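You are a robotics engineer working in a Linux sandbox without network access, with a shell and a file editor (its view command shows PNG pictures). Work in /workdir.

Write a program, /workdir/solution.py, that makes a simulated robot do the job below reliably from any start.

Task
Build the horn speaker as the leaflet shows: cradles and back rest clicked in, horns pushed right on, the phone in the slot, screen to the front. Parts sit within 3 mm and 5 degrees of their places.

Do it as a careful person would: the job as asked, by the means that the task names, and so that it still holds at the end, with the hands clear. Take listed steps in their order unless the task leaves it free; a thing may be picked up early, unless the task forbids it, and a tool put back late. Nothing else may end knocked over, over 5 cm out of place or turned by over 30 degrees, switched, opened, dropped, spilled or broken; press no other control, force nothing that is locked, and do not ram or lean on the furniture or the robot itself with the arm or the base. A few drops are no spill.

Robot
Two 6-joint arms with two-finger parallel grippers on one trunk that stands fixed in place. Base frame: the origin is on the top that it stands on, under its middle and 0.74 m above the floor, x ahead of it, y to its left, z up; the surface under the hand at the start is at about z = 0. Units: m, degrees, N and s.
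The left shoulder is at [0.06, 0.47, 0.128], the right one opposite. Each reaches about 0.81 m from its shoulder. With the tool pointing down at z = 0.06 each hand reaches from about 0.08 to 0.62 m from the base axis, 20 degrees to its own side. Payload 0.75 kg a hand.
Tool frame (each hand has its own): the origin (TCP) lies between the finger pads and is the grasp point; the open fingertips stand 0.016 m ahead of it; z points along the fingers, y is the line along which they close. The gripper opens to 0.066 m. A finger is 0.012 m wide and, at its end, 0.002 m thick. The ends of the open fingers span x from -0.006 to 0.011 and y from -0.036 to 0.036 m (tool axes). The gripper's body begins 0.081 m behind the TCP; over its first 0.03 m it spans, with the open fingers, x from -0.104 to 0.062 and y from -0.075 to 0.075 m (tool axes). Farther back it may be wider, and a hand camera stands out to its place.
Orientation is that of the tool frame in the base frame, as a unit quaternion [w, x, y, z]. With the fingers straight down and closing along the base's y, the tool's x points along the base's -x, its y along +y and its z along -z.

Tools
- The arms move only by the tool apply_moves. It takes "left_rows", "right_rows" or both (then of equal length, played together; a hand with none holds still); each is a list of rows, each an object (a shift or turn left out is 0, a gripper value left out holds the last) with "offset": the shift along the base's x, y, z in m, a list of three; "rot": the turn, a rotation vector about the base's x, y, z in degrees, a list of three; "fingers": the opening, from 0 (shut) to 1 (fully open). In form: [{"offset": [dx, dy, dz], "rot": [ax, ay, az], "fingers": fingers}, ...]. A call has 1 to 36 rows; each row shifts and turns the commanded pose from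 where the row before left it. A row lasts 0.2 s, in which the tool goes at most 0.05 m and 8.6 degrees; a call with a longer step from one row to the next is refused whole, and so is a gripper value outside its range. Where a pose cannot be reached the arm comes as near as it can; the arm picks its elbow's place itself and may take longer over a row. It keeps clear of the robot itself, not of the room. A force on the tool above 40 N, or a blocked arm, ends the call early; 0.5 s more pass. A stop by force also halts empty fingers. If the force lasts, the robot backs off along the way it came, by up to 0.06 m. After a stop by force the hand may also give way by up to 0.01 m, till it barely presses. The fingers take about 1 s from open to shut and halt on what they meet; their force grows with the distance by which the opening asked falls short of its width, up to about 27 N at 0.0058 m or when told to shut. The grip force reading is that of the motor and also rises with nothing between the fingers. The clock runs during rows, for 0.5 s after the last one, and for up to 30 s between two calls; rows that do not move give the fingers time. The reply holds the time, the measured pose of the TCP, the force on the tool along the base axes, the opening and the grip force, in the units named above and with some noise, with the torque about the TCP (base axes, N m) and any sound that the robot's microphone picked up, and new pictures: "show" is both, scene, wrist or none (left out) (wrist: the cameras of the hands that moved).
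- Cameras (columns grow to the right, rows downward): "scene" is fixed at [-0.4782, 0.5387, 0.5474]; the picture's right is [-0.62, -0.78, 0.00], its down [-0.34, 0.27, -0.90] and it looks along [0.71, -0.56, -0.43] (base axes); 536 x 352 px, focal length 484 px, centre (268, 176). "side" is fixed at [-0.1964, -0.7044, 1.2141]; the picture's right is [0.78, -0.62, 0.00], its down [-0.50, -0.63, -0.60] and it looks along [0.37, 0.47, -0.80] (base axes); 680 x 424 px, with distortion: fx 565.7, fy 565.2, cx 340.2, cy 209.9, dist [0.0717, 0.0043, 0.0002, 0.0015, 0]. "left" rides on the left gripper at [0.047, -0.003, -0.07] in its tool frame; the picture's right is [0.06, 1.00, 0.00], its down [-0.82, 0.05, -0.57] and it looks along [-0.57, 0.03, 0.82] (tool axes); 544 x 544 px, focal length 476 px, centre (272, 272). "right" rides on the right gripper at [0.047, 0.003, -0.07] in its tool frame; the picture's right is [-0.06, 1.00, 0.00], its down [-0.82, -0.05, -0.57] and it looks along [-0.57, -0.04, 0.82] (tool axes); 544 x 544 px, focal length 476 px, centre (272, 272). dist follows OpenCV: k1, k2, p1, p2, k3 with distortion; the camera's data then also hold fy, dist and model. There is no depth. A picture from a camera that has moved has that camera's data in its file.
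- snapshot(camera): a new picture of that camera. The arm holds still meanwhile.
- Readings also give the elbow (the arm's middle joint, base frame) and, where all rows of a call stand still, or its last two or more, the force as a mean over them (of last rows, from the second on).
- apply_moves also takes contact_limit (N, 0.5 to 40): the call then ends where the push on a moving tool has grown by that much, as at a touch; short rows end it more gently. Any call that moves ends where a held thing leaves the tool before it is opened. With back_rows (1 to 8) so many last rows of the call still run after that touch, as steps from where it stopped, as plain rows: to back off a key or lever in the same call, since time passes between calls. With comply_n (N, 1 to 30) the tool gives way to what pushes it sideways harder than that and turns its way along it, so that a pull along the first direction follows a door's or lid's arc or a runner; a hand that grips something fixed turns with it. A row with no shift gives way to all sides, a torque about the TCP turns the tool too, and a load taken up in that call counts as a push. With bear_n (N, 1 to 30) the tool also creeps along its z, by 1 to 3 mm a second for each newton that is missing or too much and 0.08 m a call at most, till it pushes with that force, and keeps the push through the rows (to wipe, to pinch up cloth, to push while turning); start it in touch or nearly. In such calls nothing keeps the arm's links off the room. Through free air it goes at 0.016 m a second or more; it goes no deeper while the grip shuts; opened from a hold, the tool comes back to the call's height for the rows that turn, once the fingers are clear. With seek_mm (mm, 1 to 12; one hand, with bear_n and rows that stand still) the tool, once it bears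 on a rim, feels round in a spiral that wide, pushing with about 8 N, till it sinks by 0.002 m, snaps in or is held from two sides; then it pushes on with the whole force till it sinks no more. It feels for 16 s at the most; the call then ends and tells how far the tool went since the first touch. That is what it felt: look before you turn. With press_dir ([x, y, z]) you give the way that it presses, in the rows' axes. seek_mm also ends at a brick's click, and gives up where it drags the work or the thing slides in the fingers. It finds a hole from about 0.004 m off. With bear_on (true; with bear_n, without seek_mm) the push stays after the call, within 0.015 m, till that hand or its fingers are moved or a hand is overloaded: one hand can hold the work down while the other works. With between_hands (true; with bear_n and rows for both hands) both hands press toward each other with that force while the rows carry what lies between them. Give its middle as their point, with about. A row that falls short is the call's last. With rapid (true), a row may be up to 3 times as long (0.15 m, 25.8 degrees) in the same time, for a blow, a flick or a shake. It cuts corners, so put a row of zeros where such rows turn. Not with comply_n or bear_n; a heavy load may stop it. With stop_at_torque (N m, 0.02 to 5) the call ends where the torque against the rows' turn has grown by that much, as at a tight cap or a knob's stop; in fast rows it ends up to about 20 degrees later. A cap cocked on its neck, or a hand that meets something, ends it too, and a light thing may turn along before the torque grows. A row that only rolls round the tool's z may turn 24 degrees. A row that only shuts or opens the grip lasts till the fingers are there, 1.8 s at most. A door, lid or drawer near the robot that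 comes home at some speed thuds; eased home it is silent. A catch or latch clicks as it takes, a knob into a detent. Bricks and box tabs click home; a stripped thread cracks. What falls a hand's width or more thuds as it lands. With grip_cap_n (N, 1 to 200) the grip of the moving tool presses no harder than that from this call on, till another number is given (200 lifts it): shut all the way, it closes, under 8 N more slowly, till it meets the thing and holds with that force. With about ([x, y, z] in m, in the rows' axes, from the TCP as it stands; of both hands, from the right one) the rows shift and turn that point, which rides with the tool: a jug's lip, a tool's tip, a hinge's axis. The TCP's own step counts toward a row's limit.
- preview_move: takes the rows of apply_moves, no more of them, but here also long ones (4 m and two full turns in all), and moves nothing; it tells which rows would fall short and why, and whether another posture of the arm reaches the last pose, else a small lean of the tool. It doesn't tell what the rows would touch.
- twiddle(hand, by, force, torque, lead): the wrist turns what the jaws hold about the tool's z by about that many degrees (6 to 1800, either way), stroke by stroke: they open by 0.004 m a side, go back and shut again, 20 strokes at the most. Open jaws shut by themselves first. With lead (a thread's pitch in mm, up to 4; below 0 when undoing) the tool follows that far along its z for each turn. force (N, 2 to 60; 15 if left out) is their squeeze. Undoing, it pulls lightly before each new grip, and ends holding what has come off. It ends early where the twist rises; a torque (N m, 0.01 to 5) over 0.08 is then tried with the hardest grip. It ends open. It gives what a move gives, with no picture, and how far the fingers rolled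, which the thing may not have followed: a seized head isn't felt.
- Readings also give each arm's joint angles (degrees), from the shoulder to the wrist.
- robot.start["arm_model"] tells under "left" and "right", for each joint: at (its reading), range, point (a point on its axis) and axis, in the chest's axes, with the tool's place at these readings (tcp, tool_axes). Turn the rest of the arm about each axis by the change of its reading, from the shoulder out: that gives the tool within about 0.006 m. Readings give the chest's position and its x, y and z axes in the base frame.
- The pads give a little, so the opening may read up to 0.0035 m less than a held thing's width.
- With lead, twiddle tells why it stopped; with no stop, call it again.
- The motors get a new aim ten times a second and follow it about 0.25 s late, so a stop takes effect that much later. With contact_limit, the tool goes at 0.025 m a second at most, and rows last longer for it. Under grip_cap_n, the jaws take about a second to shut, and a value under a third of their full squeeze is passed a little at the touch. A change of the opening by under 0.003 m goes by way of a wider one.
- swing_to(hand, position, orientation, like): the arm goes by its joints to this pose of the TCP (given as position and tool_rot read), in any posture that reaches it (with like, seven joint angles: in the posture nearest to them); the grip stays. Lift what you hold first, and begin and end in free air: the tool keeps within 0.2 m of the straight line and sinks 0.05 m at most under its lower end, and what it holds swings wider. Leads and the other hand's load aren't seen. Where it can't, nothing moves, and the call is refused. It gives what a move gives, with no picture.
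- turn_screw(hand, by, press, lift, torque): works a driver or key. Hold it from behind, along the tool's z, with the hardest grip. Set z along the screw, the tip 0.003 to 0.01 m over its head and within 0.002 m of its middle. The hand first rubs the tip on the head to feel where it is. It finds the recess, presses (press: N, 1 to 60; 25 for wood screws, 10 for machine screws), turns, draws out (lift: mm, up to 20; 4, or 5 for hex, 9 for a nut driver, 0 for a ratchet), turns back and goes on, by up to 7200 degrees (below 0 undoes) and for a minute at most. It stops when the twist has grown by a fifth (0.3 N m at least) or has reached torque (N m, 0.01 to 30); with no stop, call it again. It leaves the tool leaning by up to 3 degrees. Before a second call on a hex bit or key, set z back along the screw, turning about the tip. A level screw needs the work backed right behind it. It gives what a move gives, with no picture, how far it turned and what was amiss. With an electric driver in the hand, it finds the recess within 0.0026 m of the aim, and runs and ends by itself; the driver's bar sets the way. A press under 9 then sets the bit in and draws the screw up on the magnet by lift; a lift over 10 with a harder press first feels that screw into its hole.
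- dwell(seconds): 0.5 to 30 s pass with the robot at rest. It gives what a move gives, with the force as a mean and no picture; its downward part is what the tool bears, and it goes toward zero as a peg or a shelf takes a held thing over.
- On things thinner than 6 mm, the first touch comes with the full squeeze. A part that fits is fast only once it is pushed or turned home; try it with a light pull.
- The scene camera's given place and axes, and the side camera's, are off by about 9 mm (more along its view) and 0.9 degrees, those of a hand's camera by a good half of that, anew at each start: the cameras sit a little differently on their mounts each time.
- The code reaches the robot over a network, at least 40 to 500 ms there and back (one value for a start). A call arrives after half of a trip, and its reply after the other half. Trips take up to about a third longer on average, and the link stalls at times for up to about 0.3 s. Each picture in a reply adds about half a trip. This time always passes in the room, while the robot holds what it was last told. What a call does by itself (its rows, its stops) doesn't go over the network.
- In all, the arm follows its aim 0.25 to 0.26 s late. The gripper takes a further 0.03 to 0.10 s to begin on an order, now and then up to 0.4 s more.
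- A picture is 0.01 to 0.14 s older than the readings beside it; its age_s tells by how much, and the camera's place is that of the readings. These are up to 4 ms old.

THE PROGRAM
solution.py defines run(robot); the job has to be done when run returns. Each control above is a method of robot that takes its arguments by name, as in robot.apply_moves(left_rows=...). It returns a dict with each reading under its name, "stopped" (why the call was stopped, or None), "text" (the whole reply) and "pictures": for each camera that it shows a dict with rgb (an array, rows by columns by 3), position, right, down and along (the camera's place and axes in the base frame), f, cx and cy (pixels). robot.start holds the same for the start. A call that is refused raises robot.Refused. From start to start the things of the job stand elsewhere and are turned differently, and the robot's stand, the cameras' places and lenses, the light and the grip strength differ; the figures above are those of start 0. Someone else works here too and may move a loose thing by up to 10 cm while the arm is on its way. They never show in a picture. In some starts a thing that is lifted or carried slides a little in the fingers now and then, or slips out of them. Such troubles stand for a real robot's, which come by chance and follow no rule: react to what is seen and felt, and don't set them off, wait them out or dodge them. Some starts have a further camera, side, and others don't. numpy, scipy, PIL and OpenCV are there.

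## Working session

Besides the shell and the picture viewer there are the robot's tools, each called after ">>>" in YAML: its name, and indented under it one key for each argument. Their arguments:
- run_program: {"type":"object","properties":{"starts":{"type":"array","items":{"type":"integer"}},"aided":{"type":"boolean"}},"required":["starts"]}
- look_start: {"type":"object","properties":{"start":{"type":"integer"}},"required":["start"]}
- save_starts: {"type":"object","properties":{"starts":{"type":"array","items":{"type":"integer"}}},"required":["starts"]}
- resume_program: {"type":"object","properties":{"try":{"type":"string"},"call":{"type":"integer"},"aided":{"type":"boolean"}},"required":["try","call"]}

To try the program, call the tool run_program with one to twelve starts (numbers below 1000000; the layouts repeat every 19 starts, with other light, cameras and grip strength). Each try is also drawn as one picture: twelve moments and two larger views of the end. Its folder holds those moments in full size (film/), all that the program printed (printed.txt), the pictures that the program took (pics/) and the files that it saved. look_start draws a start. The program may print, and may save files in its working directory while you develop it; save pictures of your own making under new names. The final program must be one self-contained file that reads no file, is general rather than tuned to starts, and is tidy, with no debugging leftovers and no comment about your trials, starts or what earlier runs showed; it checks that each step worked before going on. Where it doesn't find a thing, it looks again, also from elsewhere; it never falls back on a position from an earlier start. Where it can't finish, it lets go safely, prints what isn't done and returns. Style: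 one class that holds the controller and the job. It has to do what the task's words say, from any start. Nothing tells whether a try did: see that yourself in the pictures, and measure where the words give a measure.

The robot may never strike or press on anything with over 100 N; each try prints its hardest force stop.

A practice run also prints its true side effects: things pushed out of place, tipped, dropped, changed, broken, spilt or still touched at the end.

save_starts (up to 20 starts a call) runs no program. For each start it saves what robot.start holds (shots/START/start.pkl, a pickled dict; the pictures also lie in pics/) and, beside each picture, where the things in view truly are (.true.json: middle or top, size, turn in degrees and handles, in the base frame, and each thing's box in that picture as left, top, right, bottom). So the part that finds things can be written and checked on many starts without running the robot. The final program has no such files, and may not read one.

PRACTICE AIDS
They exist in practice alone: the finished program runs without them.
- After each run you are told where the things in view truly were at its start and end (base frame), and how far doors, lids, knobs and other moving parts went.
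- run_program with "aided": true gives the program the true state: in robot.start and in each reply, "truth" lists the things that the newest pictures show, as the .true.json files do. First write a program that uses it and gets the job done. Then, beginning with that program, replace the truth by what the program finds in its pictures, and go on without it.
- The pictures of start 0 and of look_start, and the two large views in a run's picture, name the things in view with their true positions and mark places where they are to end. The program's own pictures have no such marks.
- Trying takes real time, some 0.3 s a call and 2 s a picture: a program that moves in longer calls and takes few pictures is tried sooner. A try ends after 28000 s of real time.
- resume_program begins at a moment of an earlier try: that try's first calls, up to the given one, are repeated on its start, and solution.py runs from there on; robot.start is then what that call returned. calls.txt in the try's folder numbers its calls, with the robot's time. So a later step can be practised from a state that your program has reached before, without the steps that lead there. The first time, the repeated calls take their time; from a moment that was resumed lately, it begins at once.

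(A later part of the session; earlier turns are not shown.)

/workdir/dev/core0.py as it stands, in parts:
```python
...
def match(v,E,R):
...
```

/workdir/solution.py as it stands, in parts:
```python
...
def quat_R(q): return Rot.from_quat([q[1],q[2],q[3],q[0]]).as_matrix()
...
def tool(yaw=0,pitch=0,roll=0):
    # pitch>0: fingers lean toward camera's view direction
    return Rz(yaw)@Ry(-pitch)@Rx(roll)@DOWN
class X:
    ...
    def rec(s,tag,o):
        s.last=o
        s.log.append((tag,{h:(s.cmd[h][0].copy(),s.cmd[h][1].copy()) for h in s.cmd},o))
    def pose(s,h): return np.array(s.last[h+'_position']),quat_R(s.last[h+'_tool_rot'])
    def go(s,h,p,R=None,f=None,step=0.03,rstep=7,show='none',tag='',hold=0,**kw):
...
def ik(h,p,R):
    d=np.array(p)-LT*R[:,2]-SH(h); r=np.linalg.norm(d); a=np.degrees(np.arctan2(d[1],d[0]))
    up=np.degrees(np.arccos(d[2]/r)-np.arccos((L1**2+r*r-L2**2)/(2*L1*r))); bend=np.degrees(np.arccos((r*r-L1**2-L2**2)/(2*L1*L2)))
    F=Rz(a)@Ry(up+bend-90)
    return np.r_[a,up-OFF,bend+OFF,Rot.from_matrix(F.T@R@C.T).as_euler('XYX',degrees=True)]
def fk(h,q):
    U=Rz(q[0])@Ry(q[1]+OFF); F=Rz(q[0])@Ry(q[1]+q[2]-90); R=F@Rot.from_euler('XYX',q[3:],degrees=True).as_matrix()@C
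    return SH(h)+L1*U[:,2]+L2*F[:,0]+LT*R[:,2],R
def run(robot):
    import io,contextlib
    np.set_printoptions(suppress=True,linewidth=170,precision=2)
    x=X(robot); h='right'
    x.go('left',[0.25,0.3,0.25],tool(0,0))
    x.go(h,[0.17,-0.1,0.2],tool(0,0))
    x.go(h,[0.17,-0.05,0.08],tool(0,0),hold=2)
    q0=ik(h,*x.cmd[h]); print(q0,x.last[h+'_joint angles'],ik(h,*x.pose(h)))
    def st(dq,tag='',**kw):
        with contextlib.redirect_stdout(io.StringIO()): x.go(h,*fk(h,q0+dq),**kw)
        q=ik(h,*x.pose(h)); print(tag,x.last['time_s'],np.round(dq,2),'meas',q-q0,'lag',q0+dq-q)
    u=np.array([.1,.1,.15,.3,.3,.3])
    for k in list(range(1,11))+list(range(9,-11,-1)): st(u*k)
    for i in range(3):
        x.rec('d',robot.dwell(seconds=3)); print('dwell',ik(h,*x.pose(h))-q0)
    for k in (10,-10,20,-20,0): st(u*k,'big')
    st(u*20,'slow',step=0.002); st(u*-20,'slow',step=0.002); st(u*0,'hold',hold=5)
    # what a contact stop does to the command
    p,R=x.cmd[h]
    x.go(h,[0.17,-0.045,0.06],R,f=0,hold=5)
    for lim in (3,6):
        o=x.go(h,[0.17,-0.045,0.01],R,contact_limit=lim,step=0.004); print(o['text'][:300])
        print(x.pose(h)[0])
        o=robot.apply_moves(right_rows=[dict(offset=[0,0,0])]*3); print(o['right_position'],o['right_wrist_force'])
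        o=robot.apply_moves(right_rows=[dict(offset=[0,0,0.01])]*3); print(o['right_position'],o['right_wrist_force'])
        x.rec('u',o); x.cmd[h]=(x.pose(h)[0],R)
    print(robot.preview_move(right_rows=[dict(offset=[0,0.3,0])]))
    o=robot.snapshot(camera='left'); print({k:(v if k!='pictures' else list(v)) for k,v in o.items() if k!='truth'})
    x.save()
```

```bash
cd /workdir; R=$(ls -d runs/* | tail -1); head -46 $R/printed.txt | cut -c1-170 | sed 's/  */ /g'
```

```text
 left t 2.6 cmd [0.25 0.3 0.25] err [ 2.1 -0.5 5.3] [-0.5 0. 0.1] F [0.2, -1.6, 0.9] open 0.0662 stop None
 right t 5.2 cmd [ 0.17 -0.1 0.2 ] err [-1.4 -3.6 -2.1] [-0.8 -0.3 0.2] F [0.0, -2.6, -1.1] open 0.066 stop None
 right t 7.2 cmd [ 0.17 -0.05 0.08] err [ 1.9 -2.3 3. ] [ 0.1 -0.6 -0.2] F [-0.3, 0.7, 1.6] open 0.066 stop None
[75.32 19.36 92.45 0. 68.18 75.32] [75.3, 18.7, 0.0, 92.9, -0.5, 68.2, 75.6] [75.25 18.69 92.88 -0.57 68.17 75.68]
 8.0 [0.1 0.1 0.15 0.3 0.3 0.3 ] meas [ 0.08 -0.55 0.49 -0.6 0.39 0.53] lag [ 0.02 0.65 -0.34 0.9 -0.09 -0.23]
 8.8 [0.2 0.2 0.3 0.6 0.6 0.6] meas [ 0.13 -0.42 0.56 -0.27 0.39 1.03] lag [ 0.07 0.62 -0.26 0.87 0.21 -0.43]
 9.7 [0.3 0.3 0.45 0.9 0.9 0.9 ] meas [ 0.46 -0.27 0.68 -0.17 0.73 1.44] lag [-0.16 0.57 -0.23 1.07 0.17 -0.54]
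 10.5 [0.4 0.4 0.6 1.2 1.2 1.2] meas [ 0.51 -0.34 1. 0.07 1.01 1.63] lag [-0.11 0.74 -0.4 1.13 0.19 -0.43]
 11.3 [0.5 0.5 0.75 1.5 1.5 1.5 ] meas [ 0.56 -0.17 0.98 0.45 1.41 2.12] lag [-0.06 0.67 -0.23 1.05 0.09 -0.62]
 12.2 [0.6 0.6 0.9 1.8 1.8 1.8] meas [0.59 0.08 0.95 1.03 1.91 2.17] lag [ 0.01 0.52 -0.05 0.77 -0.11 -0.37]
 13.1 [0.7 0.7 1.05 2.1 2.1 2.1 ] meas [ 0.82 -0. 1.36 1.05 2.04 2.5 ] lag [-0.12 0.7 -0.31 1.05 0.06 -0.4 ]
 13.9 [0.8 0.8 1.2 2.4 2.4 2.4] meas [0.96 0.2 1.32 1.16 2.6 3.3 ] lag [-0.16 0.6 -0.12 1.24 -0.2 -0.9 ]
 14.7 [0.9 0.9 1.35 2.7 2.7 2.7 ] meas [0.96 0.17 1.86 1.59 2.41 3.25] lag [-0.06 0.73 -0.51 1.11 0.29 -0.55]
 15.5 [1. 1. 1.5 3. 3. 3. ] meas [1.14 0.3 1.9 1.95 2.88 3.52] lag [-0.14 0.7 -0.4 1.05 0.12 -0.52]
 16.3 [0.9 0.9 1.35 2.7 2.7 2.7 ] meas [1.29 0.4 1.99 1.85 2.68 3.7 ] lag [-0.39 0.5 -0.64 0.85 0.02 -1. ]
 17.1 [0.8 0.8 1.2 2.4 2.4 2.4] meas [1.25 0.52 1.83 1.72 2.69 3.48] lag [-0.45 0.28 -0.63 0.68 -0.29 -1.08]
 17.9 [0.7 0.7 1.05 2.1 2.1 2.1 ] meas [1.28 0.45 1.95 1.17 2.29 3.48] lag [-0.58 0.25 -0.9 0.93 -0.19 -1.38]
 18.7 [0.6 0.6 0.9 1.8 1.8 1.8] meas [1.25 0.46 1.91 1.14 1.86 3.01] lag [-0.65 0.14 -1.01 0.66 -0.06 -1.21]
 19.5 [0.5 0.5 0.75 1.5 1.5 1.5 ] meas [1.21 0.45 1.63 0.72 1.72 2.55] lag [-0.71 0.05 -0.88 0.78 -0.22 -1.05]
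 20.4 [0.4 0.4 0.6 1.2 1.2 1.2] meas [1.16 0.47 1.6 0.58 1.23 2.31] lag [-0.76 -0.07 -1. 0.62 -0.03 -1.11]
 21.2 [0.3 0.3 0.45 0.9 0.9 0.9 ] meas [1.04 0.45 1.47 0.22 0.72 1.76] lag [-0.74 -0.15 -1.02 0.68 0.18 -0.86]
 22.1 [0.2 0.2 0.3 0.6 0.6 0.6] meas [ 0.81 0.5 1.31 -0.37 0.59 1.52] lag [-0.61 -0.3 -1.01 0.97 0.01 -0.92]
 22.9 [0.1 0.1 0.15 0.3 0.3 0.3 ] meas [ 0.78 0.41 1.18 -0.64 0.39 1.49] lag [-0.68 -0.31 -1.03 0.94 -0.09 -1.19]
 23.8 [0. 0. 0. 0. 0. 0.] meas [ 0.77 0.46 0.87 -0.92 0.23 1.12] lag [-0.77 -0.46 -0.87 0.92 -0.23 -1.12]
 24.6 [-0.1 -0.1 -0.15 -0.3 -0.3 -0.3 ] meas [ 0.53 0.38 0.76 -1.08 0.03 0.82] lag [-0.63 -0.48 -0.91 0.78 -0.33 -1.12]
 25.4 [-0.2 -0.2 -0.3 -0.6 -0.6 -0.6] meas [ 0.45 0.49 0.47 -1.39 -0.1 0.4 ] lag [-0.65 -0.69 -0.77 0.79 -0.5 -1. ]
 26.2 [-0.3 -0.3 -0.45 -0.9 -0.9 -0.9 ] meas [ 0.31 0.41 0.4 -1.57 -0.71 0.11] lag [-0.61 -0.71 -0.85 0.67 -0.19 -1.01]
 27.0 [-0.4 -0.4 -0.6 -1.2 -1.2 -1.2] meas [ 0.31 0.43 0.34 -2.08 -1.15 -0.14] lag [-0.71 -0.83 -0.94 0.88 -0.05 -1.06]
 27.8 [-0.5 -0.5 -0.75 -1.5 -1.5 -1.5 ] meas [ 0.12 0.27 0.16 -2.12 -1.55 -0.43] lag [-0.62 -0.77 -0.91 0.62 0.05 -1.07]
 28.6 [-0.6 -0.6 -0.9 -1.8 -1.8 -1.8] meas [ 0.11 0.16 0.21 -2.66 -1.86 -0.8 ] lag [-0.71 -0.76 -1.11 0.86 0.06 -1. ]
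 29.5 [-0.7 -0.7 -1.05 -2.1 -2.1 -2.1 ] meas [ 0.06 0.07 0.05 -3.13 -2.21 -0.9 ] lag [-0.76 -0.77 -1.1 1.03 0.11 -1.2 ]
 30.3 [-0.8 -0.8 -1.2 -2.4 -2.4 -2.4] meas [-0.1 0.04 -0.34 -3.34 -2.34 -1.21] lag [-0.7 -0.84 -0.86 0.94 -0.06 -1.19]
 31.2 [-0.9 -0.9 -1.35 -2.7 -2.7 -2.7 ] meas [-0.21 -0.05 -0.42 -3.5 -2.46 -1.83] lag [-0.69 -0.85 -0.93 0.8 -0.24 -0.87]
 32.0 [-1. -1. -1.5 -3. -3. -3. ] meas [-0.46 -0.12 -0.55 -3.67 -2.93 -2.24] lag [-0.54 -0.88 -0.95 0.67 -0.07 -0.76]
dwell [-0.5 -0.27 -0.53 -3.84 -3.07 -2.21]
dwell [-0.49 -0.29 -0.7 -3.92 -3.03 -2.18]
dwell [-0.55 -0.24 -0.93 -3.79 -2.83 -2.3 ]
big 43.8 [1. 1. 1.5 3. 3. 3. ] meas [1.15 0.19 1.52 1.76 3.11 3.38] lag [-0.15 0.81 -0.02 1.24 -0.11 -0.38]
big 44.8 [-1. -1. -1.5 -3. -3. -3. ] meas [-0.45 -0.32 -0.46 -3.55 -2.78 -2.17] lag [-0.55 -0.68 -1.04 0.55 -0.22 -0.83]
big 46.2 [2. 2. 3. 6. 6. 6.] meas [2.32 1.45 3.02 4.94 6.16 6.65] lag [-0.32 0.55 -0.02 1.06 -0.16 -0.65]
big 47.6 [-2. -2. -3. -6. -6. -6.] meas [-1.42 -1.14 -1.79 -6.41 -5.73 -4.99] lag [-0.58 -0.86 -1.21 0.41 -0.27 -1.01]
big 48.8 [0. 0. 0. 0. 0. 0.] meas [ 0.3 -0.53 -0.16 -1.01 0.21 0.44] lag [-0.3 0.53 0.16 1.01 -0.21 -0.44]
slow 55.4 [2. 2. 3. 6. 6. 6.] meas [2.11 1.58 2.79 4.87 6.5 6.61] lag [-0.11 0.42 0.21 1.13 -0.5 -0.61]
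Traceback (most recent call last):
```

```bash
cd /workdir
cat > tmp/k2.py <<'E'
import sys,pickle; import numpy as np
np.set_printoptions(suppress=True,linewidth=160,precision=2)
src=open('solution.py').read(); exec(src)
log=pickle.load(open('runs/004_start5/log.pkl','rb'))
def jac(h,q):
    p,R=fk(h,q); J=[]
    for j in range(6):
        d=np.zeros(6); d[j]=1e-3; p2,R2=fk(h,q+d); J.append(np.r_[p2-p,Rot.from_matrix(R2@R.T).as_rotvec()]/np.radians(1e-3))
    return np.array(J).T
for h in('left','right'):
    L=[];T=[]
    for tag,cmd,o in log[2:37]:
        q=ik(h,o[h+'_position'],quat_R(o[h+'_tool_rot'])); qc=ik(h,*cmd[h])
        L.append(qc-q); T.append(jac(h,q).T@np.r_[o.get(h+'_mean force',o[h+'_wrist_force']),o[h+'_wrist_torque']])
    L=np.array(L);T=np.array(T)
    for j in range(6):
        a,b=np.polyfit(np.radians(L[:,j]),T[:,j],1); print(h,j,'K',round(a,1),'corr',round(np.corrcoef(L[:,j],T[:,j])[0,1],2),'lag range',np.percentile(L[:,j],[5,50,95]),'tau',np.percentile(T[:,j],[5,95]))
print([k for k in log[30][2]])
E
python3 tmp/k2.py
```

```text
left 0 K 2.5 corr 0.15 lag range [-0.71  0.03  0.5 ] tau [-0.15  0.29]
left 1 K 12.8 corr 0.57 lag range [-0.72 -0.17  0.9 ] tau [-0.23  0.45]
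left 2 K -35.1 corr -0.75 lag range [-1.16  1.13  1.61] tau [-1.02  1.16]
left 3 K -2.3 corr -0.34 lag range [-0.98  0.55  1.34] tau [-0.11  0.11]
left 4 K 12.6 corr 0.35 lag range [-2.44 -0.81  0.27] tau [-0.68  0.85]
left 5 K -1.3 corr -0.33 lag range [-1.02 -0.27  0.38] tau [-0.06  0.04]
right 0 K -6.3 corr -0.26 lag range [-0.54 -0.04  0.26] tau [-0.17  0.13]
right 1 K -5.0 corr -0.17 lag range [-0.35  0.01  0.72] tau [-0.24  0.31]
right 2 K -49.9 corr -0.84 lag range [-0.7   0.41  0.76] tau [-0.8  1. ]
right 3 K -2.4 corr -0.3 lag range [-0.77 -0.07  0.75] tau [-0.12  0.06]
right 4 K 14.3 corr 0.14 lag range [-0.43 -0.11  0.23] tau [-0.46  0.61]
right 5 K -0.2 corr -0.03 lag range [-0.75 -0.07  0.5 ] tau [-0.05  0.04]
['stopped', 'text', 'time_s', 'left_position', 'left_tool_rot', 'left_wrist_force', 'left_mean force', 'left_wrist_torque', 'left_opening', 'left_gripper_force', 'left_joint angles', 'left_elbow', 'right_position', 'right_tool_rot', 'right_wrist_force', 'right_mean force', 'right_wrist_torque', 'right_opening', 'right_gripper_force', 'right_joint angles', 'right_elbow', "right joints allow a turn about the tool's z of", 'chest position', 'chest axes', 'truth', 'pictures']
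```

```bash
cd /workdir; python3 - <<'E'
s=open('solution.py').read(); s=s[:s.index('def run(robot)')]
s+='''
def jac(h,q):
    p,R=fk(h,q); J=[]
    for j in range(6):
        d=np.zeros(6); d[j]=1e-3; p2,R2=fk(h,q+d); J.append(np.r_[p2-p,Rot.from_matrix(R2@R.T).as_rotvec()]/np.radians(1e-3))
    return np.array(J).T
'''
open('dev/explore_kin.py','w').write(s)
s+='''
def run(robot):
    import io,contextlib
    np.set_printoptions(suppress=True,linewidth=170,precision=2)
    x=X(robot); h='right'
    x.go('left',[0.25,0.3,0.25],tool(0,0))
    x.go(h,[0.17,-0.17,0.2],tool(0,0),f=0)
    P=np.array([0.17,-0.17,0.025]); R=tool(0,0)
    def rep(tag):
        o=x.last; p,Rm=x.pose(h); q=ik(h,p,Rm); qc=ik(h,*x.cmd[h]); w=np.r_[o.get(h+'_mean force',o[h+'_wrist_force']),o[h+'_wrist_torque']]
        print(tag,'c',np.round((x.cmd[h][0]-P)*1000,1),'p',np.round((p-P)*1000,1),np.round(Rot.from_matrix(Rm@R.T).as_rotvec(degrees=True),1),'F',np.round(w[:3],1),'lag',qc-q,'tau',-jac(h,q).T@w,o['stopped'] or '')
    def st(d,tag='',**kw):
        with contextlib.redirect_stdout(io.StringIO()): x.go(h,P+np.array(d)/1000,R,**kw)
        rep(tag)
    st([0,0,20],hold=3)
    for z in (0,-4,-8,-12,-16,-22,-28,-10): st([0,0,z],hold=3,step=0.004)
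    for dx in (4,8,16,24): st([dx,0,-10],hold=3,step=0.004)
    for dy in (8,16): st([24,dy,-10],hold=3,step=0.004)
    st([0,0,20],hold=3)
    st([0,0,-30],'lim',contact_limit=4,step=0.004)
    x.rec('',robot.apply_moves(right_rows=[dict(offset=[0,0,0])]*3)); rep('hold')
    x.rec('',robot.apply_moves(right_rows=[dict(offset=[0,0,0.01])]*2+[dict(offset=[0,0,0])]*2)); rep('up20')
    x.rec('',robot.apply_moves(right_rows=[dict(offset=[0,0,-0.009])]*2+[dict(offset=[0,0,0])]*2)); rep('dn18')
    x.rec('',robot.apply_moves(right_rows=[dict(offset=[0,0,0])]*15,bear_n=4)); rep('bear4')
    x.rec('',robot.apply_moves(right_rows=[dict(offset=[0,0,0])]*3)); rep('hold')
    x.rec('',robot.apply_moves(right_rows=[dict(offset=[0,0,0])]*15,bear_n=15)); rep('bear15')
    x.rec('',robot.apply_moves(right_rows=[dict(offset=[0,0,0])]*3)); rep('hold')
    x.rec('',robot.apply_moves(right_rows=[dict(offset=[0,0,0])]*15,bear_n=8,seek_mm=3)); rep('seek'); print(x.last['text'][:200])
    x.rec('',robot.apply_moves(right_rows=[dict(offset=[0,0,0.01])]*4+[dict(offset=[0,0,0])]*2)); rep('up40')
    print(robot.preview_move(right_rows=[dict(offset=[0,0.4,0])]))
    o=robot.snapshot(camera='left'); print(list(o))
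'''
open('solution.py','w').write(s)
E
```

```text
(no output)
```

>>> run_program:
  starts: [5]
  aided: true

```text
start 5: the program ran to its end; ended at 68 s after 30 calls; force stops 1, the hardest at 51 N; side effects: none; picture: runs/006_start5/film.png
truly, at the start (base frame, m): grey sound duct middle [0.293, 0.2, 0.035], turned -90.0 degrees; orange horn middle [0.17, 0.23, 0.053], turned -90.0 degrees; orange horn middle [0.171, -0.32, 0.053], turned -90.0 degrees; teal phone middle [0.303, -0.11, 0.071], turned -90.0 degrees; notched cradle middle [0.283, -0.235, 0.04], turned -90.0 degrees; notched cradle middle [0.283, -0.29, 0.04], turned -90.0 degrees; padded back rest middle [0.293, 0.025, 0.073], turned -90.0 degrees; speaker parts board middle [0.215, -0.045, 0.022], turned -90.0 degrees; speaker leaflet middle [0.487, -0.028, 0.133], turned -90.0 degrees; slotted speaker base middle [0.18, -0.045, 0.015], turned -90.0 degrees
truly, at the end (base frame, m): grey sound duct middle [0.293, 0.2, 0.035], turned -90.0 degrees; orange horn middle [0.171, 0.23, 0.053], turned -90.0 degrees; orange horn middle [0.171, -0.32, 0.053], turned -90.0 degrees; teal phone middle [0.303, -0.11, 0.071], turned -90.0 degrees; notched cradle middle [0.283, -0.235, 0.04], turned -90.0 degrees; notched cradle middle [0.283, -0.29, 0.04], turned -90.0 degrees; padded back rest middle [0.293, 0.025, 0.073], turned -90.0 degrees; slotted speaker base middle [0.18, -0.045, 0.015], turned -90.0 degrees; speaker parts board middle [0.215, -0.045, 0.022], turned -90.0 degrees; speaker leaflet middle [0.487, -0.028, 0.133], turned -90.0 degrees
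1.1 -4.2 15.1] lag [-0.11  4.52  1.29  0.44 -3.01 -0.41] tau [ 0.13  4.36  1.74 -0.06 -0.86 -0.02] 
seek c [  0.   0. -30.] p [3.  7.8 0.2] [ 1.6 -1.3  0.5] F [-0.4 -1.3  9.2] lag [-0.36  4.    2.03  0.86 -4.09 -0.47] tau [ 0.04  2.75  1.5  -0.05 -0.33 -0.02] 
time_s: 65.7
left_position: [0.251, 0.301, 0.254]
left_tool_rot: [-0.002, 0.0, 1.0, -0.004]
left_wrist_force: [0.2, -0.3, 0.4]
left_mean force: [0.03, -0.09, 0.01]
left_wrist_torque: [0.04, 0.01, 0.02
up40 c [  0.   0. -30.] p [ 2.6  7.2 30.6] [ 0.7 -0.7  0.5] F [-0.2 -0.3 -2.1] lag [ -0.26   7.24   4.97   0.5  -11.33  -0.08] tau [-0.08 -0.68 -0.62 -0.01 -0.04  0.04] 
{'stopped': None, 'text': 'right hand would fall short: row 1 (row 1: the arm is stretched; short by 0.122 m and 0.0 degrees; no clear posture reaches the last pose from here)', 'right hand would fall short': 'row 1 (row 1: the arm is stretched; short by 0.122 m and 0.0 degrees; no clear posture reaches the last pose from here)', 'truth': [{'name': 'grey sound duct', 'centre': [0.293, 0.2, 0.035], 'size': [0.156, 0.052, 0.052], 'yaw': -90.0, 'tilt': 0, 'foot_top_z': [0.009, 0.061]}, {'name': 'orange horn', 'centre': [0.171, 0.23, 0.053], 'size': [0.088, 0.088, 0.089], 'yaw': -90.0, 'tilt': 90, 'foot_top_z': [0.009, 0.097]}, {'name': 'orange horn', 'centre': [0.171, -0.32, 0.053], 'size': [0.088, 0.088, 0.089], 'yaw': -90.0, 'tilt': 90, 'foot_top_z': [0.009, 0.097]}, {'name': 'teal phone', 'centre': [0.303, -0.11, 0.071], 'size': [0.058, 0.124, 0.008], 'yaw': -90.0, 'tilt': 90, 'foot_top_z': [0.009, 0.133]}, {'name': 'notched cradle', 'centre': [0.283, -0.235, 0.04], 'size': [0.006, 0.076, 0.06], 'yaw': -90.0, 'tilt': 0, 'foot_top_z': [0.01, 0.07]}, {'name': 'notched cradle', 'centre': [0.283, -0.29, 0.04], 'size': [0.006, 0.076, 0.06], 'yaw': -90.0, 'tilt':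 0, 'foot_top_z': [0.01, 0.07]}, {'name': 'padded back rest', 'centre': [0.293, 0.025, 0.073], 'size': [0.044, 0.032, 0.126], 'yaw': -90.0, 'tilt': 2, 'foot_top_z': [0.009, 0.136]}, {'name': 'slotted speaker base', 'centre': [0.18, -0.045, 0.015], 'size': [0.15, 0.1, 0.012], 'yaw': -90.0, 'tilt': 0, 'foot_top_z': [0.009, 0.021]}, {'name': 'speaker parts board', 'centre': [0.215, -0.045, 0.022], 'size': [0.7, 0.23, 0.043], 'yaw': -90.0, 'tilt': 0, 'foot_top_z': [0.0, 0.043]}, {'name': 'speaker leaflet', 'centre': [0.487, -0.028, 0.133], 'size': [0.42, 0.193, 0.265], 'yaw': -90.0, 'tilt': 0, 'foot_top_z': [0.0, 0.265]}], 'pictures': {}}
['stopped', 'text', 'taken', 'truth', 'pictures']
```

```bash
cd /workdir; R=$(ls -d runs/* | tail -1); head -20 $R/printed.txt | cut -c1-220 | sed 's/  */ /g'
```

```text
 left t 2.6 cmd [0.25 0.3 0.25] err [ 2.1 -0.5 5.3] [-0.5 0. 0.1] F [0.2, -1.6, 0.9] open 0.0662 stop None
 right t 4.8 cmd [ 0.17 -0.17 0.2 ] err [-0.4 -1.2 3.2] [-0.1 -0.5 0.1] F [0.7, 0.1, 0.7] open 0.0 stop None
 c [ 0. 0. 20.] p [-0.5 -0.8 26.1] [ 0.3 -0.7 0.2] F [0.2 0.2 1. ] lag [-0.37 1.19 -0.12 0.66 -0.51 -0.52] tau [ 0.05 0.33 0.34 0. 0.03 -0. ] 
 c [0. 0. 0.] p [0.1 0.6 6.5] [ 0.3 -0.7 0.2] F [0. 0.3 1.5] lag [-0.35 1.06 0.15 0.69 -0.65 -0.56] tau [-0.03 0.46 0.43 -0.06 0.02 -0. ] 
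 c [ 0. 0. -4.] p [0. 0.8 2.6] [ 0.2 -0.7 0.2] F [0. 0.4 1.2] lag [-0.4 1. 0.25 0.75 -0.81 -0.66] tau [-0.02 0.39 0.38 0. 0.03 -0.01] 
 c [ 0. 0. -8.] p [0.3 0.6 0.3] [ 0.3 -0.7 0.1] F [-0.2 -1.4 11.4] lag [-0.32 1.31 0.25 0.7 -1.01 -0.66] tau [ 0.02 3.38 1.96 -0. -0.37 0.06] 
 c [ 0. 0. -12.] p [0.3 0.6 0.3] [ 0.5 -0.8 0.1] F [-1.4 -4.4 18.7] lag [-0.36 1.95 0.37 0.8 -1.62 -0.77] tau [ 0.01 5.29 2.25 -0.05 -1.1 0.05] 
 c [ 0. 0. -16.] p [0.2 0.6 0.2] [ 0.6 -0.9 0.1] F [-2.9 -9.3 29.9] lag [-0.42 2.58 0.47 0.89 -2.21 -0.89] tau [ 0.08 8.23 2.71 -0.06 -2.19 0.08] 
 c [ 0. 0. -22.] p [0.1 1.7 0.5] [ 1. -0.9 0.1] F [0.4 0.4 0.2] lag [-0.41 3.55 0.7 0.69 -2.98 -0.75] tau [ 0.1 0.17 0.3 0.03 0.16 -0.02] stopped in row 3 (right hand): the force on the tool passed its lim
 c [ 0. 0. -28.] p [0.8 3.3 0.3] [ 1.5 -1.1 0.1] F [-1.6 -2.3 10.4] lag [-0.42 4.41 0.97 0.78 -3.6 -0.83] tau [-0.25 2.9 1.2 -0.11 -0.64 0.02] 
 c [ 0. 0. -10.] p [-1.4 -3. 7.3] [-0.2 -0.5 0.1] F [ 0.1 -0.5 -2. ] lag [-0.37 2.79 0.45 0.66 -3.31 -0.67] tau [ 0.07 -0.66 -0.62 0.04 -0.06 -0. ] 
 c [ 4. 0. -10.] p [ 1.2 -2.6 7.9] [ 0. -0.6 0.3] F [-0.7 -0.3 -1.3] lag [-0.64 3.02 0.27 0.69 -3.09 -0.74] tau [-0.1 -0.42 -0.46 -0.13 -0.06 -0.06] 
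 c [ 8. 0. -10.] p [ 4.8 -2.4 9. ] [ 0.2 -0.7 0.3] F [-0.7 -1. -1.2] lag [-0.73 3.29 0.15 0.72 -2.99 -0.84] tau [-0.06 -0.51 -0.77 -0.05 -0.27 -0.04] 
 c [ 16. 0. -10.] p [12.7 -1.3 11.8] [ 0.6 -0.8 0.3] F [-1.2 -1.7 -0.2] lag [-0.78 3.68 0.26 0.68 -3.11 -0.86] tau [-0.13 -0.23 -0.82 -0.05 -0.4 -0.02] 
 c [ 24. 0. -10.] p [21.3 -0.8 12. ] [ 0.7 -0.8 0.3] F [-1.2 -2.3 0.1] lag [-0.66 3.64 0.32 0.59 -3. -0.68] tau [-0.02 -0.16 -0.91 -0.03 -0.46 -0.03] 
 c [ 24. 8. -10.] p [24. 5.7 12.2] [ 0.8 -0.8 0.2] F [-0.7 -2.6 0.1] lag [-0.09 3.7 0.16 0.53 -2.81 -0.19] tau [ 0.06 -0.16 -0.94 0.09 -0.49 0.07] 
 c [ 24. 16. -10.] p [25.1 13.3 11.7] [ 0.7 -0.8 0. ] F [-0.4 -2.6 0. ] lag [ 0.07 3.51 0.19 0.6 -2.76 -0.29] tau [ 0.2 -0.2 -0.94 0.14 -0.48 0.03] 
 c [ 0. 0. 20.] p [ 2.1 2.9 40. ] [ 0.7 -0.8 0.1] F [ 1. 2.5 -0.4] lag [-0.15 2.23 1.74 0.62 -3.05 -0.37] tau [-0. 0.09 0.92 0.02 0.59 0.02] 
lim c [ 0. 0. -30.] p [1.9 3.8 0.3] [ 1.6 -1. 0.1] F [-0.2 -0.9 4.9] lag [-0.17 4.61 1.2 0.57 -3.95 -0.44] tau [ 0.02 1.49 0.78 -0.02 -0.16 0.02] stopped in row 13 (right hand): the force on the tool changed
hold c [ 0. 0. -30.] p [1.9 3.7 0.3] [ 1.6 -1. 0.1] F [-0.1 -0.6 3. ] lag [-0.17 4.63 1.18 0.57 -3.94 -0.43] tau [ 0.06 0.88 0.44 -0.01 -0.13 -0.01] 
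```

```bash
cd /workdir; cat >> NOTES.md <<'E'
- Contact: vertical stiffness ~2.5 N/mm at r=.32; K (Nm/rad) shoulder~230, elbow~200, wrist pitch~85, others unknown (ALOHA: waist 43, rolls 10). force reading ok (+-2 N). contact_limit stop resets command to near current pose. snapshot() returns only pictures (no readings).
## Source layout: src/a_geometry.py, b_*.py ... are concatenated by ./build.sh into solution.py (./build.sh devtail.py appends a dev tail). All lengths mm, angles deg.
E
mkdir -p src; cat > src/a_geometry.py <<'E'
"""Builds the horn speaker: cradles, duct, horns, back rest and phone, in the leaflet's order.

Every part has a simple solid model. Fitting the models' edges to the hand cameras' pictures tells
where the cameras and the parts truly are, and from that each arm's errors are learnt on the way.
One hand holds a part while the other one watches it go in.

Lengths are in mm and angles in degrees. Poses are 4 x 4 matrices in the frame of the parts board:
its origin lies on the table under the middle of the speaker's base, x points to the back, z up.
"""
import itertools
from types import SimpleNamespace

import cv2
import numpy as np
from scipy.spatial import ConvexHull
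from scipy.spatial.transform import Rotation

RAD = np.pi / 180
HANDS = ("left", "right")
OTHER = {"left": "right", "right": "left"}
SIDE = {"left": 1, "right": -1}


# ---------------------------------------------------------------------------------------- poses

def shift(x=0.0, y=0.0, z=0.0):
    pose = np.eye(4)
    pose[:3, 3] = x, y, z
    return pose


def turn(x=0.0, y=0.0, z=0.0):
    """The pose turned by the rotation vector (x, y, z)."""
    pose = np.eye(4)
    pose[:3, :3] = cv2.Rodrigues(np.array([x, y, z], float) * RAD)[0]
    return pose


def inverse(pose):
    back = np.eye(4)
    back[:3, :3] = pose[:3, :3].T
    back[:3, 3] = -pose[:3, 3] @ pose[:3, :3]
    return back


def carry(pose, points):
    return np.asarray(points) @ pose[:3, :3].T + pose[:3, 3]


def gap(start, end):
    """Shift and rotation vector, along the outer axes, that lead from one pose to another."""
    spin = Rotation.from_matrix(end[:3, :3] @ start[:3, :3].T).as_rotvec(degrees=True)
    return np.concatenate([end[:3, 3] - start[:3, 3], spin])


def nudged(pose, step):
    """The pose after a step as gap() gives it."""
    moved = turn(*step[3:]) @ pose
    moved[:3, 3] = pose[:3, 3] + step[:3]
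    return moved


def sizes(step):
    return np.linalg.norm(step[:3]), np.linalg.norm(step[3:])


def spread(distance, angle):
    """Standard deviations of a pose."""
    return np.concatenate([np.broadcast_to(distance, 3), np.broadcast_to(angle, 3)]).astype(float)


def pointing(yaw, lean=0.0):
    """A tool that points down, leans the way its camera looks and has that camera look towards yaw."""
    return turn(z=yaw) @ turn(y=180 - lean)


# --------------------------------------------------------------------------------------- models

COLOURS = {  # as seen on a face that points up
    "table": (50, 48, 58), "board": (150, 120, 100), "base": (225, 185, 145), "hole": (70, 52, 40),
    "dark": (72, 70, 82), "orange": (245, 135, 80), "grey": (190, 182, 190), "teal": (70, 160, 165),
    "wood": (190, 150, 95), "rim": (130, 100, 82), "screen": (50, 45, 48), "paper": (245, 235, 245),
    "robot": (35, 33, 36),
}
STUFF = {name: index for index, name in enumerate(COLOURS)}
TINTS = np.log(np.array(list(COLOURS.values())) + 8.0)


def box(x0, x1, y0, y1, z0, z1):
    return np.array(list(itertools.product((x0, x1), (y0, y1), (z0, z1))), float)


def prism(outline, axis, low, high):
    return np.array([np.insert(np.array(point, float), axis, level)
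                     for point in outline for level in (low, high)])


def rounded(a0, a1, b0, b1, radius):
    arc = np.linspace(0, np.pi / 2, 4)
    return [(a + sa * radius * (np.cos(t) - 1), b + sb * radius * (np.sin(t) - 1))
            for a, sa in ((a0, -1), (a1, 1)) for b, sb in ((b0, -1), (b1, 1)) for t in arc]


def disc(radius, x=0.0):
    return [(x + radius * np.cos(t), radius * np.sin(t)) for t in np.arange(8) * np.pi / 4]


def socket(x, y, outer, inner, top):
    """Four walls on the board round a rectangular hole."""
    walls = []
    for s in (-1, 1):
        walls.append(box(x + s * inner[0], x + s * outer[0], y - outer[1], y + outer[1], 9, top))
        walls.append(box(x - inner[0], x + inner[0], y + s * inner[1], y + s * outer[1], 9, top))
    return walls


def model(**pieces):
    """A solid made of convex pieces, given as lists of corner sets by the name of their stuff."""
    solids, edges, faces = [], [], []
    for stuff, corner_sets in pieces.items():
        for corners in corner_sets:
            hull = ConvexHull(corners)
            planes = hull.equations[np.unique(hull.equations.round(3), axis=0, return_index=True)[1]]
            solids.append(SimpleNamespace(stuff=STUFF[stuff], corners=corners, planes=planes))
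            for i, triangle in enumerate(hull.simplices):
                faces.append((corners[triangle], hull.equations[i, :3], STUFF[stuff]))
                for k, j in enumerate(hull.neighbors[i]):
                    if j > i and hull.equations[i, :3] @ hull.equations[j, :3] < 0.9995:
                        edges.append(corners[np.delete(triangle, k)])
    points, ways = [], []
    for a, b in edges:
        length = np.linalg.norm(b - a)
        count = max(1, round(length / (2 if length < 160 else 6)))
        points.append(a + np.outer((np.arange(count) + 0.5) / count, b - a))
        ways.append(np.tile((b - a) / length, (count, 1)))
    points = np.vstack(points)
    corners = np.vstack([solid.corners for solid in solids])
    outline = np.vstack([corners, points])
    outline = outline[np.unique((outline // 4).astype(int), axis=0, return_index=True)[1]]
    return SimpleNamespace(
        solids=solids, faces=faces, points=points, ways=np.vstack(ways), corners=corners, outline=outline,
        lows=np.array([solid.corners.min(0) for solid in solids]),
        highs=np.array([solid.corners.max(0) for solid in solids]),
        middle=(corners.min(0) + corners.max(0)) / 2)


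def finger(side):
    """A finger in the tool's frame, with the gripper shut."""
    blade = [(x, y, 16) for x in (0.3, 10.3) for y in (0, 1.5)]
    blade += [(-23.8, 6.6, -50), (-23.8, 21.5, -50), (19.4, 4.1, -30), (19.4, 21.5, -30), (19.4, 7, -50)]
    root = prism([(19, -30), (29, -40), (29, -52), (18, -81), (-15, -81), (-23.8, -50)], 1, 7, 22)
    return model(robot=[np.array(blade) * (1, side, 1), root * (1, side, 1)])


BOTH = (-1, 1)
MODELS = {
    "board": model(
        board=[box(-80, 150, -350, 350, 0, 9)],
        dark=[box(a * 58.5, a * 28, b * 75.4, b * 83.5, 9, 15) for a in BOTH for b in BOTH]
        + [box(a * 58.5, a * 50.4, b * 53, b * 75.4, 9, 15) for a in BOTH for b in BOTH]
        + [box(15, 31, b * 255, b * 295, 9, 28) for b in BOTH]
        + socket(103, -190, (35, 9), (20.8, 3.9), 18) + socket(103, -245, (35, 9), (20.8, 3.9), 18)
        + socket(123, -65, (13, 37), (4.8, 29.8), 31) + socket(127, 70, (10, 28), (4, 22.8), 43)),
    "base": model(
        base=[prism(rounded(-50, 50, -75, 75, 6), 2, 20.95, 21)],
        hole=[prism(rounded(-50, 50, -75, 75, 6), 2, 9, 20.95), box(31.75, 38.25, -15.25, 15.25, 20, 21.02)]
        + [box(-20.25, 20.25, b * 39.75, b * 46.25, 20, 21.02) for b in BOTH]),
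    "cradle": model(
        wood=[box(-22.5, 22.5, -3, 3, 8, 34)]
        + [prism([(a * 38, 8), (a * 38, 60), (a * 26.2, 60), (a * 22.5, 55.3), (a * 22.5, 8)], 1, -3, 3)
           for a in BOTH],
        rim=[box(-20, 20, -3, 3, 0, 8)]),
    "duct": model(
        grey=[np.vstack([box(-22, 22, -75, 75, -22, 22), box(-20.4, 20.4, -78, 78, -20.4, 20.4)])],
        dark=[box(-26, 26, b * 35.5, b * 39, -26, 26) for b in BOTH] + [box(-5, 5, -30, 30, 21, 22.02)]
        + [box(-20, 20, b * 77, b * 78.02, -20, 20) for b in BOTH]),
    "horn": model(
        orange=[box(10.6, 44.5, -25, 25, -25, 25),
                np.vstack([box(10.6, 10.6, -25, 25, -25, 25), box(-44.5, -44.5, -44, 44, -44, 44)])],
        hole=[box(43.5, 44.52, -22.5, 22.5, -22.5, 22.5), box(-44.52, -44, -42, 42, -42, 42)]),
    "rest": model(
        wood=[prism(rounded(-22, 22, 100, 126, 5) + [(-22, 8), (22, 8)], 0, -3, 3)],
        rim=[box(-3, 3, -15, 15, 0, 8)],
        dark=[box(-29, -3, -14.8, 14.8, 101.7, 114)]),
    "phone": model(
        teal=[prism(rounded(-29, 29, 0, 124, 7), 0, -4, 4)],
        screen=[prism(rounded(-27, 27, 2, 122, 5), 0, -4.05, -3)]),
    "leaflet": model(paper=[prism([(-96, 0), (-96, 2), (92, 265), (96, 265), (-92, 0)], 1, -210, 210)]),
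    "hand": model(robot=[
        box(-24, 24, -78, 78, -116, -81), box(-36, 26, -30, 30, -230, -116), box(24, 62, -14, 14, -100, -72),
        prism([(-30, -160), (-30, -135), (-104, -105), (-118, -145), (-75, -165)], 1, -26, 26)]),
    "finger+": finger(1),
    "finger-": finger(-1),
    "link": model(robot=[box(-25, 310, -30, 30, -25, 25)]),
    "stand": model(robot=[
        prism(disc(48), 2, 0, 75), np.vstack([prism(disc(26), 2, 75, 76), prism(disc(26, -150), 2, 600, 601)])]
        + [prism(disc(radius), 2, 0, top) + (60, b * 470, 0) for b in BOTH for radius, top in ((105, 20), (65, 150))]),
}

KIND = {"board": "board", "base": "base", "leaflet": "leaflet", "stand": "stand", "duct": "duct",
        "left cradle": "cradle", "right cradle": "cradle", "left horn": "horn", "right horn": "horn",
        "back rest": "rest", "phone": "phone"}

HOLDERS = {  # where the board holds a part ready
    "left cradle": shift(103, -190, 10), "right cradle": shift(103, -245, 10),
    "left horn": shift(-9.6, 275, 53), "right horn": shift(-9.6, -275, 53),
    "back rest": shift(127.3, 70, 9) @ turn(y=-1.5), "phone": shift(123, -65, 9),
}


def separation(first, first_pose, second, second_pose, limit):
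    """About how far apart two solids are, up to limit; below zero where they overlap."""
    least = limit
    into_first = inverse(first_pose) @ second_pose
    for solid, other, pose in ((first, second, into_first), (second, first, inverse(into_first))):
        corners = carry(pose, other.corners)
        near = np.flatnonzero(((solid.lows - limit < corners.max(0)) & (solid.highs + limit > corners.min(0))).all(1))
        if not len(near):
            return limit
        points = carry(pose, other.outline)
        for i in near:
            close = points[((points > solid.lows[i] - limit) & (points < solid.highs[i] + limit)).all(1)]
            if len(close):
                planes = solid.solids[i].planes
                least = min(least, (close @ planes[:, :3].T + planes[:, 3]).max(1).min())
    return least


E
cat > src/b_vision.py <<'E'
# --------------------------------------------------------------------------------------- vision

def project(view, points):
    """Pixels of points given in the camera's frame."""
    return points[..., :2] / np.maximum(points[..., 2:], 1e-3) * view.focal + view.centre


def sample(image, pixels):
    flat = pixels.reshape(-1, 2).astype(np.float32)
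    padded = np.vstack([flat, np.zeros((-len(flat) % 1000 + 1000, 2), np.float32)]).reshape(-1, 1000, 2)
    values = cv2.remap(image, padded, None, cv2.INTER_LINEAR, borderMode=cv2.BORDER_REPLICATE)
    return values.reshape(-1, image.shape[2])[:len(flat)].reshape(*pixels.shape[:-1], image.shape[2])


def cast(view, pixels, scene):
    """Depth, stuff and normal of what the scene, a dict of (model, pose), shows at these pixels."""
    rays = np.c_[(pixels - view.centre) / view.focal, np.ones(len(pixels))]
    depth = np.full(len(pixels), 1e4)
    stuff = np.full(len(pixels), STUFF["table"])
    normal = np.tile((0.0, 0.0, 1.0), (len(pixels), 1))
    for shape, pose in scene.values():
        to_camera = inverse(view.pose) @ pose
        eye, ways = inverse(to_camera)[:3, 3], rays @ to_camera[:3, :3]
        for solid in shape.solids:
            corners = carry(to_camera, solid.corners)
            if corners[:, 2].max() < 5:
                continue
            spots = project(view, corners)
            index = np.flatnonzero(((pixels >= spots.min(0)) & (pixels <= spots.max(0))).all(1)
                                   | (corners[:, 2].min() < 5))
            if not len(index):
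                continue
            slope = ways[index] @ solid.planes[:, :3].T + 1e-12
            reach = -(solid.planes[:, :3] @ eye + solid.planes[:, 3]) / slope
            entries = np.where(slope < 0, reach, -np.inf)
            entry = entries.max(1)
            hit = (entry > 0) & (entry < depth[index]) & (entry <= np.where(slope > 0, reach, np.inf).min(1))
            index = index[hit]
            depth[index], stuff[index] = entry[hit], solid.stuff
            normal[index] = solid.planes[entries[hit].argmax(1), :3] @ pose[:3, :3].T
    return depth, stuff, normal


def visible_edges(view, scene, names):
    """Points on the edges of the named things that the view shows, and the step of colour at each."""
    found = []
    for owner, name in enumerate(names):
        shape, pose = scene[name]
        to_camera = inverse(view.pose) @ pose
        local = carry(to_camera, shape.points)
        pixels = project(view, local)
        along = project(view, local + shape.ways @ to_camera[:3, :3].T) - pixels
        length = np.linalg.norm(along, axis=1)
        keep = (local[:, 2] > 20) & ((pixels > 4) & (pixels < view.size - 5)).all(1)
        keep &= length * local[:, 2] > 0.25 * view.focal
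        found.append((np.full(keep.sum(), owner), carry(pose, shape.points[keep]), pixels[keep],
                      along[keep, ::-1] * (-1, 1) / length[keep, None], local[keep, 2]))
    owner, points, pixels, across, depth = (np.concatenate(column) for column in zip(*found))
    seen = np.flatnonzero(cast(view, pixels, scene)[0] > depth - 0.5)
    sides = np.vstack([pixels[seen] + 1.5 * across[seen], pixels[seen] - 1.5 * across[seen]])
    side_depth, stuff, normal = (x.reshape(2, len(seen), *x.shape[1:]) for x in cast(view, sides, scene))
    tint = TINTS[stuff] + np.log(0.5 + 0.5 * np.clip(normal[..., 2:], -0.3, 1))
    keep = (stuff[0] != stuff[1]) | ((normal[0] * normal[1]).sum(1) < 0.85)
    keep &= (side_depth.min(0) > depth[seen] - 12) & (stuff != STUFF["robot"]).all(0)
    seen = seen[keep]
    return SimpleNamespace(owner=owner[seen], points=points[seen], pixels=pixels[seen],
                           across=across[seen], step=(tint[0] - tint[1])[keep])


def response(change, step):
    """How well a change of colour matches the expected step; any change counts where that is faint."""
    strength = np.linalg.norm(step, axis=-1)
    signed = (change * step).sum(-1) / (strength + 1e-6)
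    return np.where(strength > 0.5, signed, 0.7 * np.linalg.norm(change, axis=-1))


def match_edges(view, edges, radius):
    """For each edge point the distance across to the picture's likeliest edge, and a weight."""
    offsets = np.arange(-radius - 2, radius + 2.01, 0.5)
    line = edges.pixels[:, None] + offsets[:, None] * edges.across[:, None]
    along = 1.5 * edges.across[:, None, ::-1] * (-1, 1)
    colour = sum(sample(view.image, line + k * along) for k in (-1, 0, 1)) / 3
    slope = response(colour[:, 4:] - colour[:, :-4], edges.step[:, None])
    contrast = (slope / ((colour[:, 4:] + colour[:, :-4]).mean(-1) / 2 + 15)).clip(0)[:, 1:-1]
    peak = (slope[:, 1:-1] >= slope[:, :-2]) & (slope[:, 1:-1] > slope[:, 2:])
    weight = peak * contrast / (contrast + 0.2)
    offsets = offsets[3:-3]
    best = (weight * np.exp(-0.7 * (offsets / radius) ** 2)).argmax(1)
    rows = np.arange(len(best))
    before, top, after = (slope[rows, best + k] for k in range(3))
    weight = weight[rows, best] * (weight[rows, best] > 0.2)
    offset = offsets[best] + 0.25 * (before - after) / np.minimum(before - 2 * top + after, -1e-6)
    return offset * (weight > 0), weight


def edge_rates(view, edges, pivot):
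    """How fast the edge points move across their edges in the picture when nudged about a pivot."""
    local = carry(inverse(view.pose), edges.points)
    depth = local[:, 2:]
    rate = np.c_[edges.across, -(edges.across * local[:, :2]).sum(1, keepdims=True) / depth] * view.focal / depth
    rate = rate @ view.pose[:3, :3].T
    return np.c_[rate, np.cross(edges.points - pivot, rate) * RAD]


def robust_step(rates, offsets, weights, radius, prior, pull):
    """The step that best explains the offsets, outliers aside, and its information matrix."""
    step = np.zeros(len(prior))
    for _ in range(5):
        weighted = rates.T * (weights / (1 + ((offsets - rates @ step) / (0.25 * radius)) ** 2))
        information = weighted @ rates
        step = np.linalg.solve(information + np.diag(prior), weighted @ offsets + prior * pull)
    return step, information


def template_scores(view, edges, poses, blur=2.0):
    """How well the edges lie on the picture's for each of these poses of theirs in the camera's frame."""
    smooth = cv2.GaussianBlur(np.log(view.image + 8), (0, 0), blur)
    slopes = np.dstack([cv2.Sobel(smooth, -1, 1, 0), cv2.Sobel(smooth, -1, 0, 1)]) * blur / 3
    pick = np.random.default_rng(0).permutation(len(edges.points))[:250]
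    points, across, step = (x[pick].astype(np.float32) for x in (edges.points, edges.across, edges.step))
    scores = []
    for batch in np.array_split(poses.astype(np.float32), len(poses) // 1000 + 1):
        pixels = np.rint(project(view, points @ batch[:, :3, :3].transpose(0, 2, 1) + batch[:, None, :3, 3]))
        inside = ((pixels >= 0) & (pixels < view.size)).all(-1)
        pixels = np.clip(pixels, 0, view.size - 1).astype(int)
        slope = slopes[pixels[..., 1], pixels[..., 0]]
        fit = response(slope[..., :3] * across[:, :1] + slope[..., 3:] * across[:, 1:], step).clip(0)
        scores.append((inside * fit / (fit + 0.3)).sum(1) / max(len(points), 1))
    return np.concatenate(scores)


def pose_grid(x=(0,), y=(0,), z=(0,), about_x=(0,), about_y=(0,), about_z=(0,)):
    return poses_from(np.array(list(itertools.product(x, y, z, about_x, about_y, about_z)), float))


def poses_from(steps):
    poses = np.tile(np.eye(4), (len(steps), 1, 1))
    poses[:, :3, 3] = steps[:, :3]
    poses[:, :3, :3] = Rotation.from_rotvec(steps[:, 3:], degrees=True).as_matrix()
    return poses


E
cat > src/c_arm.py <<'E'
# ----------------------------------------------------------------------------------------- arms

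# Joints: waist, upper arm from upright, bend of the elbow, forearm roll, wrist pitch, wrist roll.
JOINT_LOW = np.array([-170, -88, 14, -130, 12, -170.0])
JOINT_HIGH = np.array([170, 79, 160, 130, 122, 170.0])
DEAD_BAND = np.array([0.3, 0.6, 0.4, 0.1, 0.1, 0.3])  # how far a joint trails its aim
STIFFNESS = np.array([60, 240, 210, 20, 70, 20]) * 1000 * RAD  # N mm a degree
FULL_OPENING = 66.0
PINCH = shift(5.3, 0, 13)  # where the fingertips bear, in the tool's frame

# What an arm may be off by: joint zeros, sag of the joints, place of the hand, place of the shoulder.
ERROR_SPREAD = np.concatenate([np.full(6, 2.0), (0, 0.2, 0.4, 1, 1.5, 0.2), spread(2, 0.6), spread(8, 1.0)]) + 1e-3


def arm_chain(arm, joints):
    """The tool's pose as the motors would tell it, the upper arm's and forearm's, and the joints' axes."""
    waist = shift(*arm.shoulder) @ turn(z=joints[0])
    upper = waist @ turn(y=joints[1] - 90)
    fore = upper @ shift(arm.lengths[0]) @ turn(y=joints[2])
    rolled = fore @ shift(arm.lengths[1]) @ turn(x=joints[3])
    tool = rolled @ turn(y=joints[4] + 90) @ turn(z=joints[5]) @ shift(z=arm.lengths[2])
    return SimpleNamespace(
        tool=tool, upper=upper, fore=fore,
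        pivots=np.array([frame[:3, 3] for frame in (waist, waist, fore, rolled, rolled, rolled)]),
        axes=np.array([waist[:3, 2], waist[:3, 1], waist[:3, 1], fore[:3, 0], rolled[:3, 1], tool[:3, 2]]))


def arm_joints(arm, tool):
    """The joint angles, elbow up, that bring the tool to a pose in the robot's frame, or nearest to it."""
    upper, fore, hand = arm.lengths
    wrist = tool[:3, 3] - hand * tool[:3, 2] - arm.shoulder
    reach = np.linalg.norm(wrist)
    bend = np.arccos(np.clip((reach ** 2 - upper ** 2 - fore ** 2) / (2 * upper * fore), -1, 1))
    lift = np.arccos(wrist[2] / reach) - np.arctan2(fore * np.sin(bend), upper + fore * np.cos(bend))
    waist = np.arctan2(wrist[1], wrist[0])
    rest = (turn(z=waist / RAD) @ turn(y=(lift + bend) / RAD - 90))[:3, :3].T @ tool[:3, :3]
    wrist_angles = (np.arctan2(rest[1, 2], -rest[2, 2]), np.arccos(np.clip(rest[0, 2], -1, 1)),
                    np.arctan2(rest[0, 1], -rest[0, 0]))
    return np.array([waist, lift, bend, *wrist_angles]) / RAD


def jacobian(chain, point):
    """Shift and turn of a point of the hand for a degree of each joint."""
    return np.vstack([np.cross(chain.axes, point - chain.pivots).T * RAD, chain.axes.T])


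def error_rates(chain, point):
    """Shift and turn of a point of the hand for a unit of each of the arm's errors."""
    joints = jacobian(chain, point)
    weights = ((carry(chain.upper, (150, 0, 0)), 8, 2), (carry(chain.fore, (150, 0, 0)), 8, 3),
               (carry(chain.tool, (0, 0, -120)), 9, 6))
    load = sum(-newtons * jacobian(chain, place)[2] / RAD / 1000 * (np.arange(6) < bearers)
               for place, newtons, bearers in weights)
    rigid = []
    for axes, pivot in ((chain.tool[:3, :3], chain.tool[:3, 3]), (np.eye(3), chain.pivots[0])):
        rigid.append(np.block([[axes, np.cross(axes.T, point - pivot).T * RAD], [np.zeros((3, 3)), axes]]))
    return np.hstack([joints, joints * load, *rigid])


E
cat > src/d_control.py <<'E'
class SpeakerBuilder:
    """The controller of both arms, and the job. A step that can't be done raises RuntimeError."""

    def __init__(self, robot):
        self.robot = robot
        self.readings = robot.start
        self.random = np.random.default_rng(0)
        self.footing = np.eye(4)  # the robot's frame in the board's
        self.at = {}  # poses of the things that no hand holds
        self.arms = {hand: self.new_arm(hand) for hand in HANDS}
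        for hand, arm in self.arms.items():
            arm.aim = self.joints(hand)

    def new_arm(self, hand):
        start = self.robot.start
        build = start["arm_model"][hand]
        points = 1000 * np.array([build["point"][1], build["point"][3], build["point"][5], build["tcp"]])
        mount = inverse(self.read_tool(hand)) @ self.new_view(start["pictures"][hand], hand).pose
        return SimpleNamespace(
            shoulder=points[0] + 1000 * np.array(start["chest position"]),
            lengths=np.linalg.norm(np.diff(points, axis=0), axis=1), mount=mount, band=DEAD_BAND.copy(),
            errors=np.zeros(len(ERROR_SPREAD)), doubt=np.diag(ERROR_SPREAD ** 2), part=None, grip=None)

    # ------------------------------------------------------------------------ where the arms are

    def read_tool(self, hand):
        pose = shift(*1000 * np.array(self.readings[hand + "_position"]))
        pose[:3, :3] = Rotation.from_quat(np.roll(self.readings[hand + "_tool_rot"], -1)).as_matrix()
        return pose

    def joints(self, hand):
        return arm_joints(self.arms[hand], self.read_tool(hand))

    def opening(self, hand):
        return 1000 * self.readings[hand + "_opening"]

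    def force(self, hand):
        reading = self.readings.get(hand + "_mean force", self.readings[hand + "_wrist_force"])
        return self.footing[:3, :3] @ reading

    def tool(self, hand, joints=None):
        """The tool's true pose, now or at the given joint angles."""
        arm = self.arms[hand]
        chain = arm_chain(arm, self.joints(hand) if joints is None else joints)
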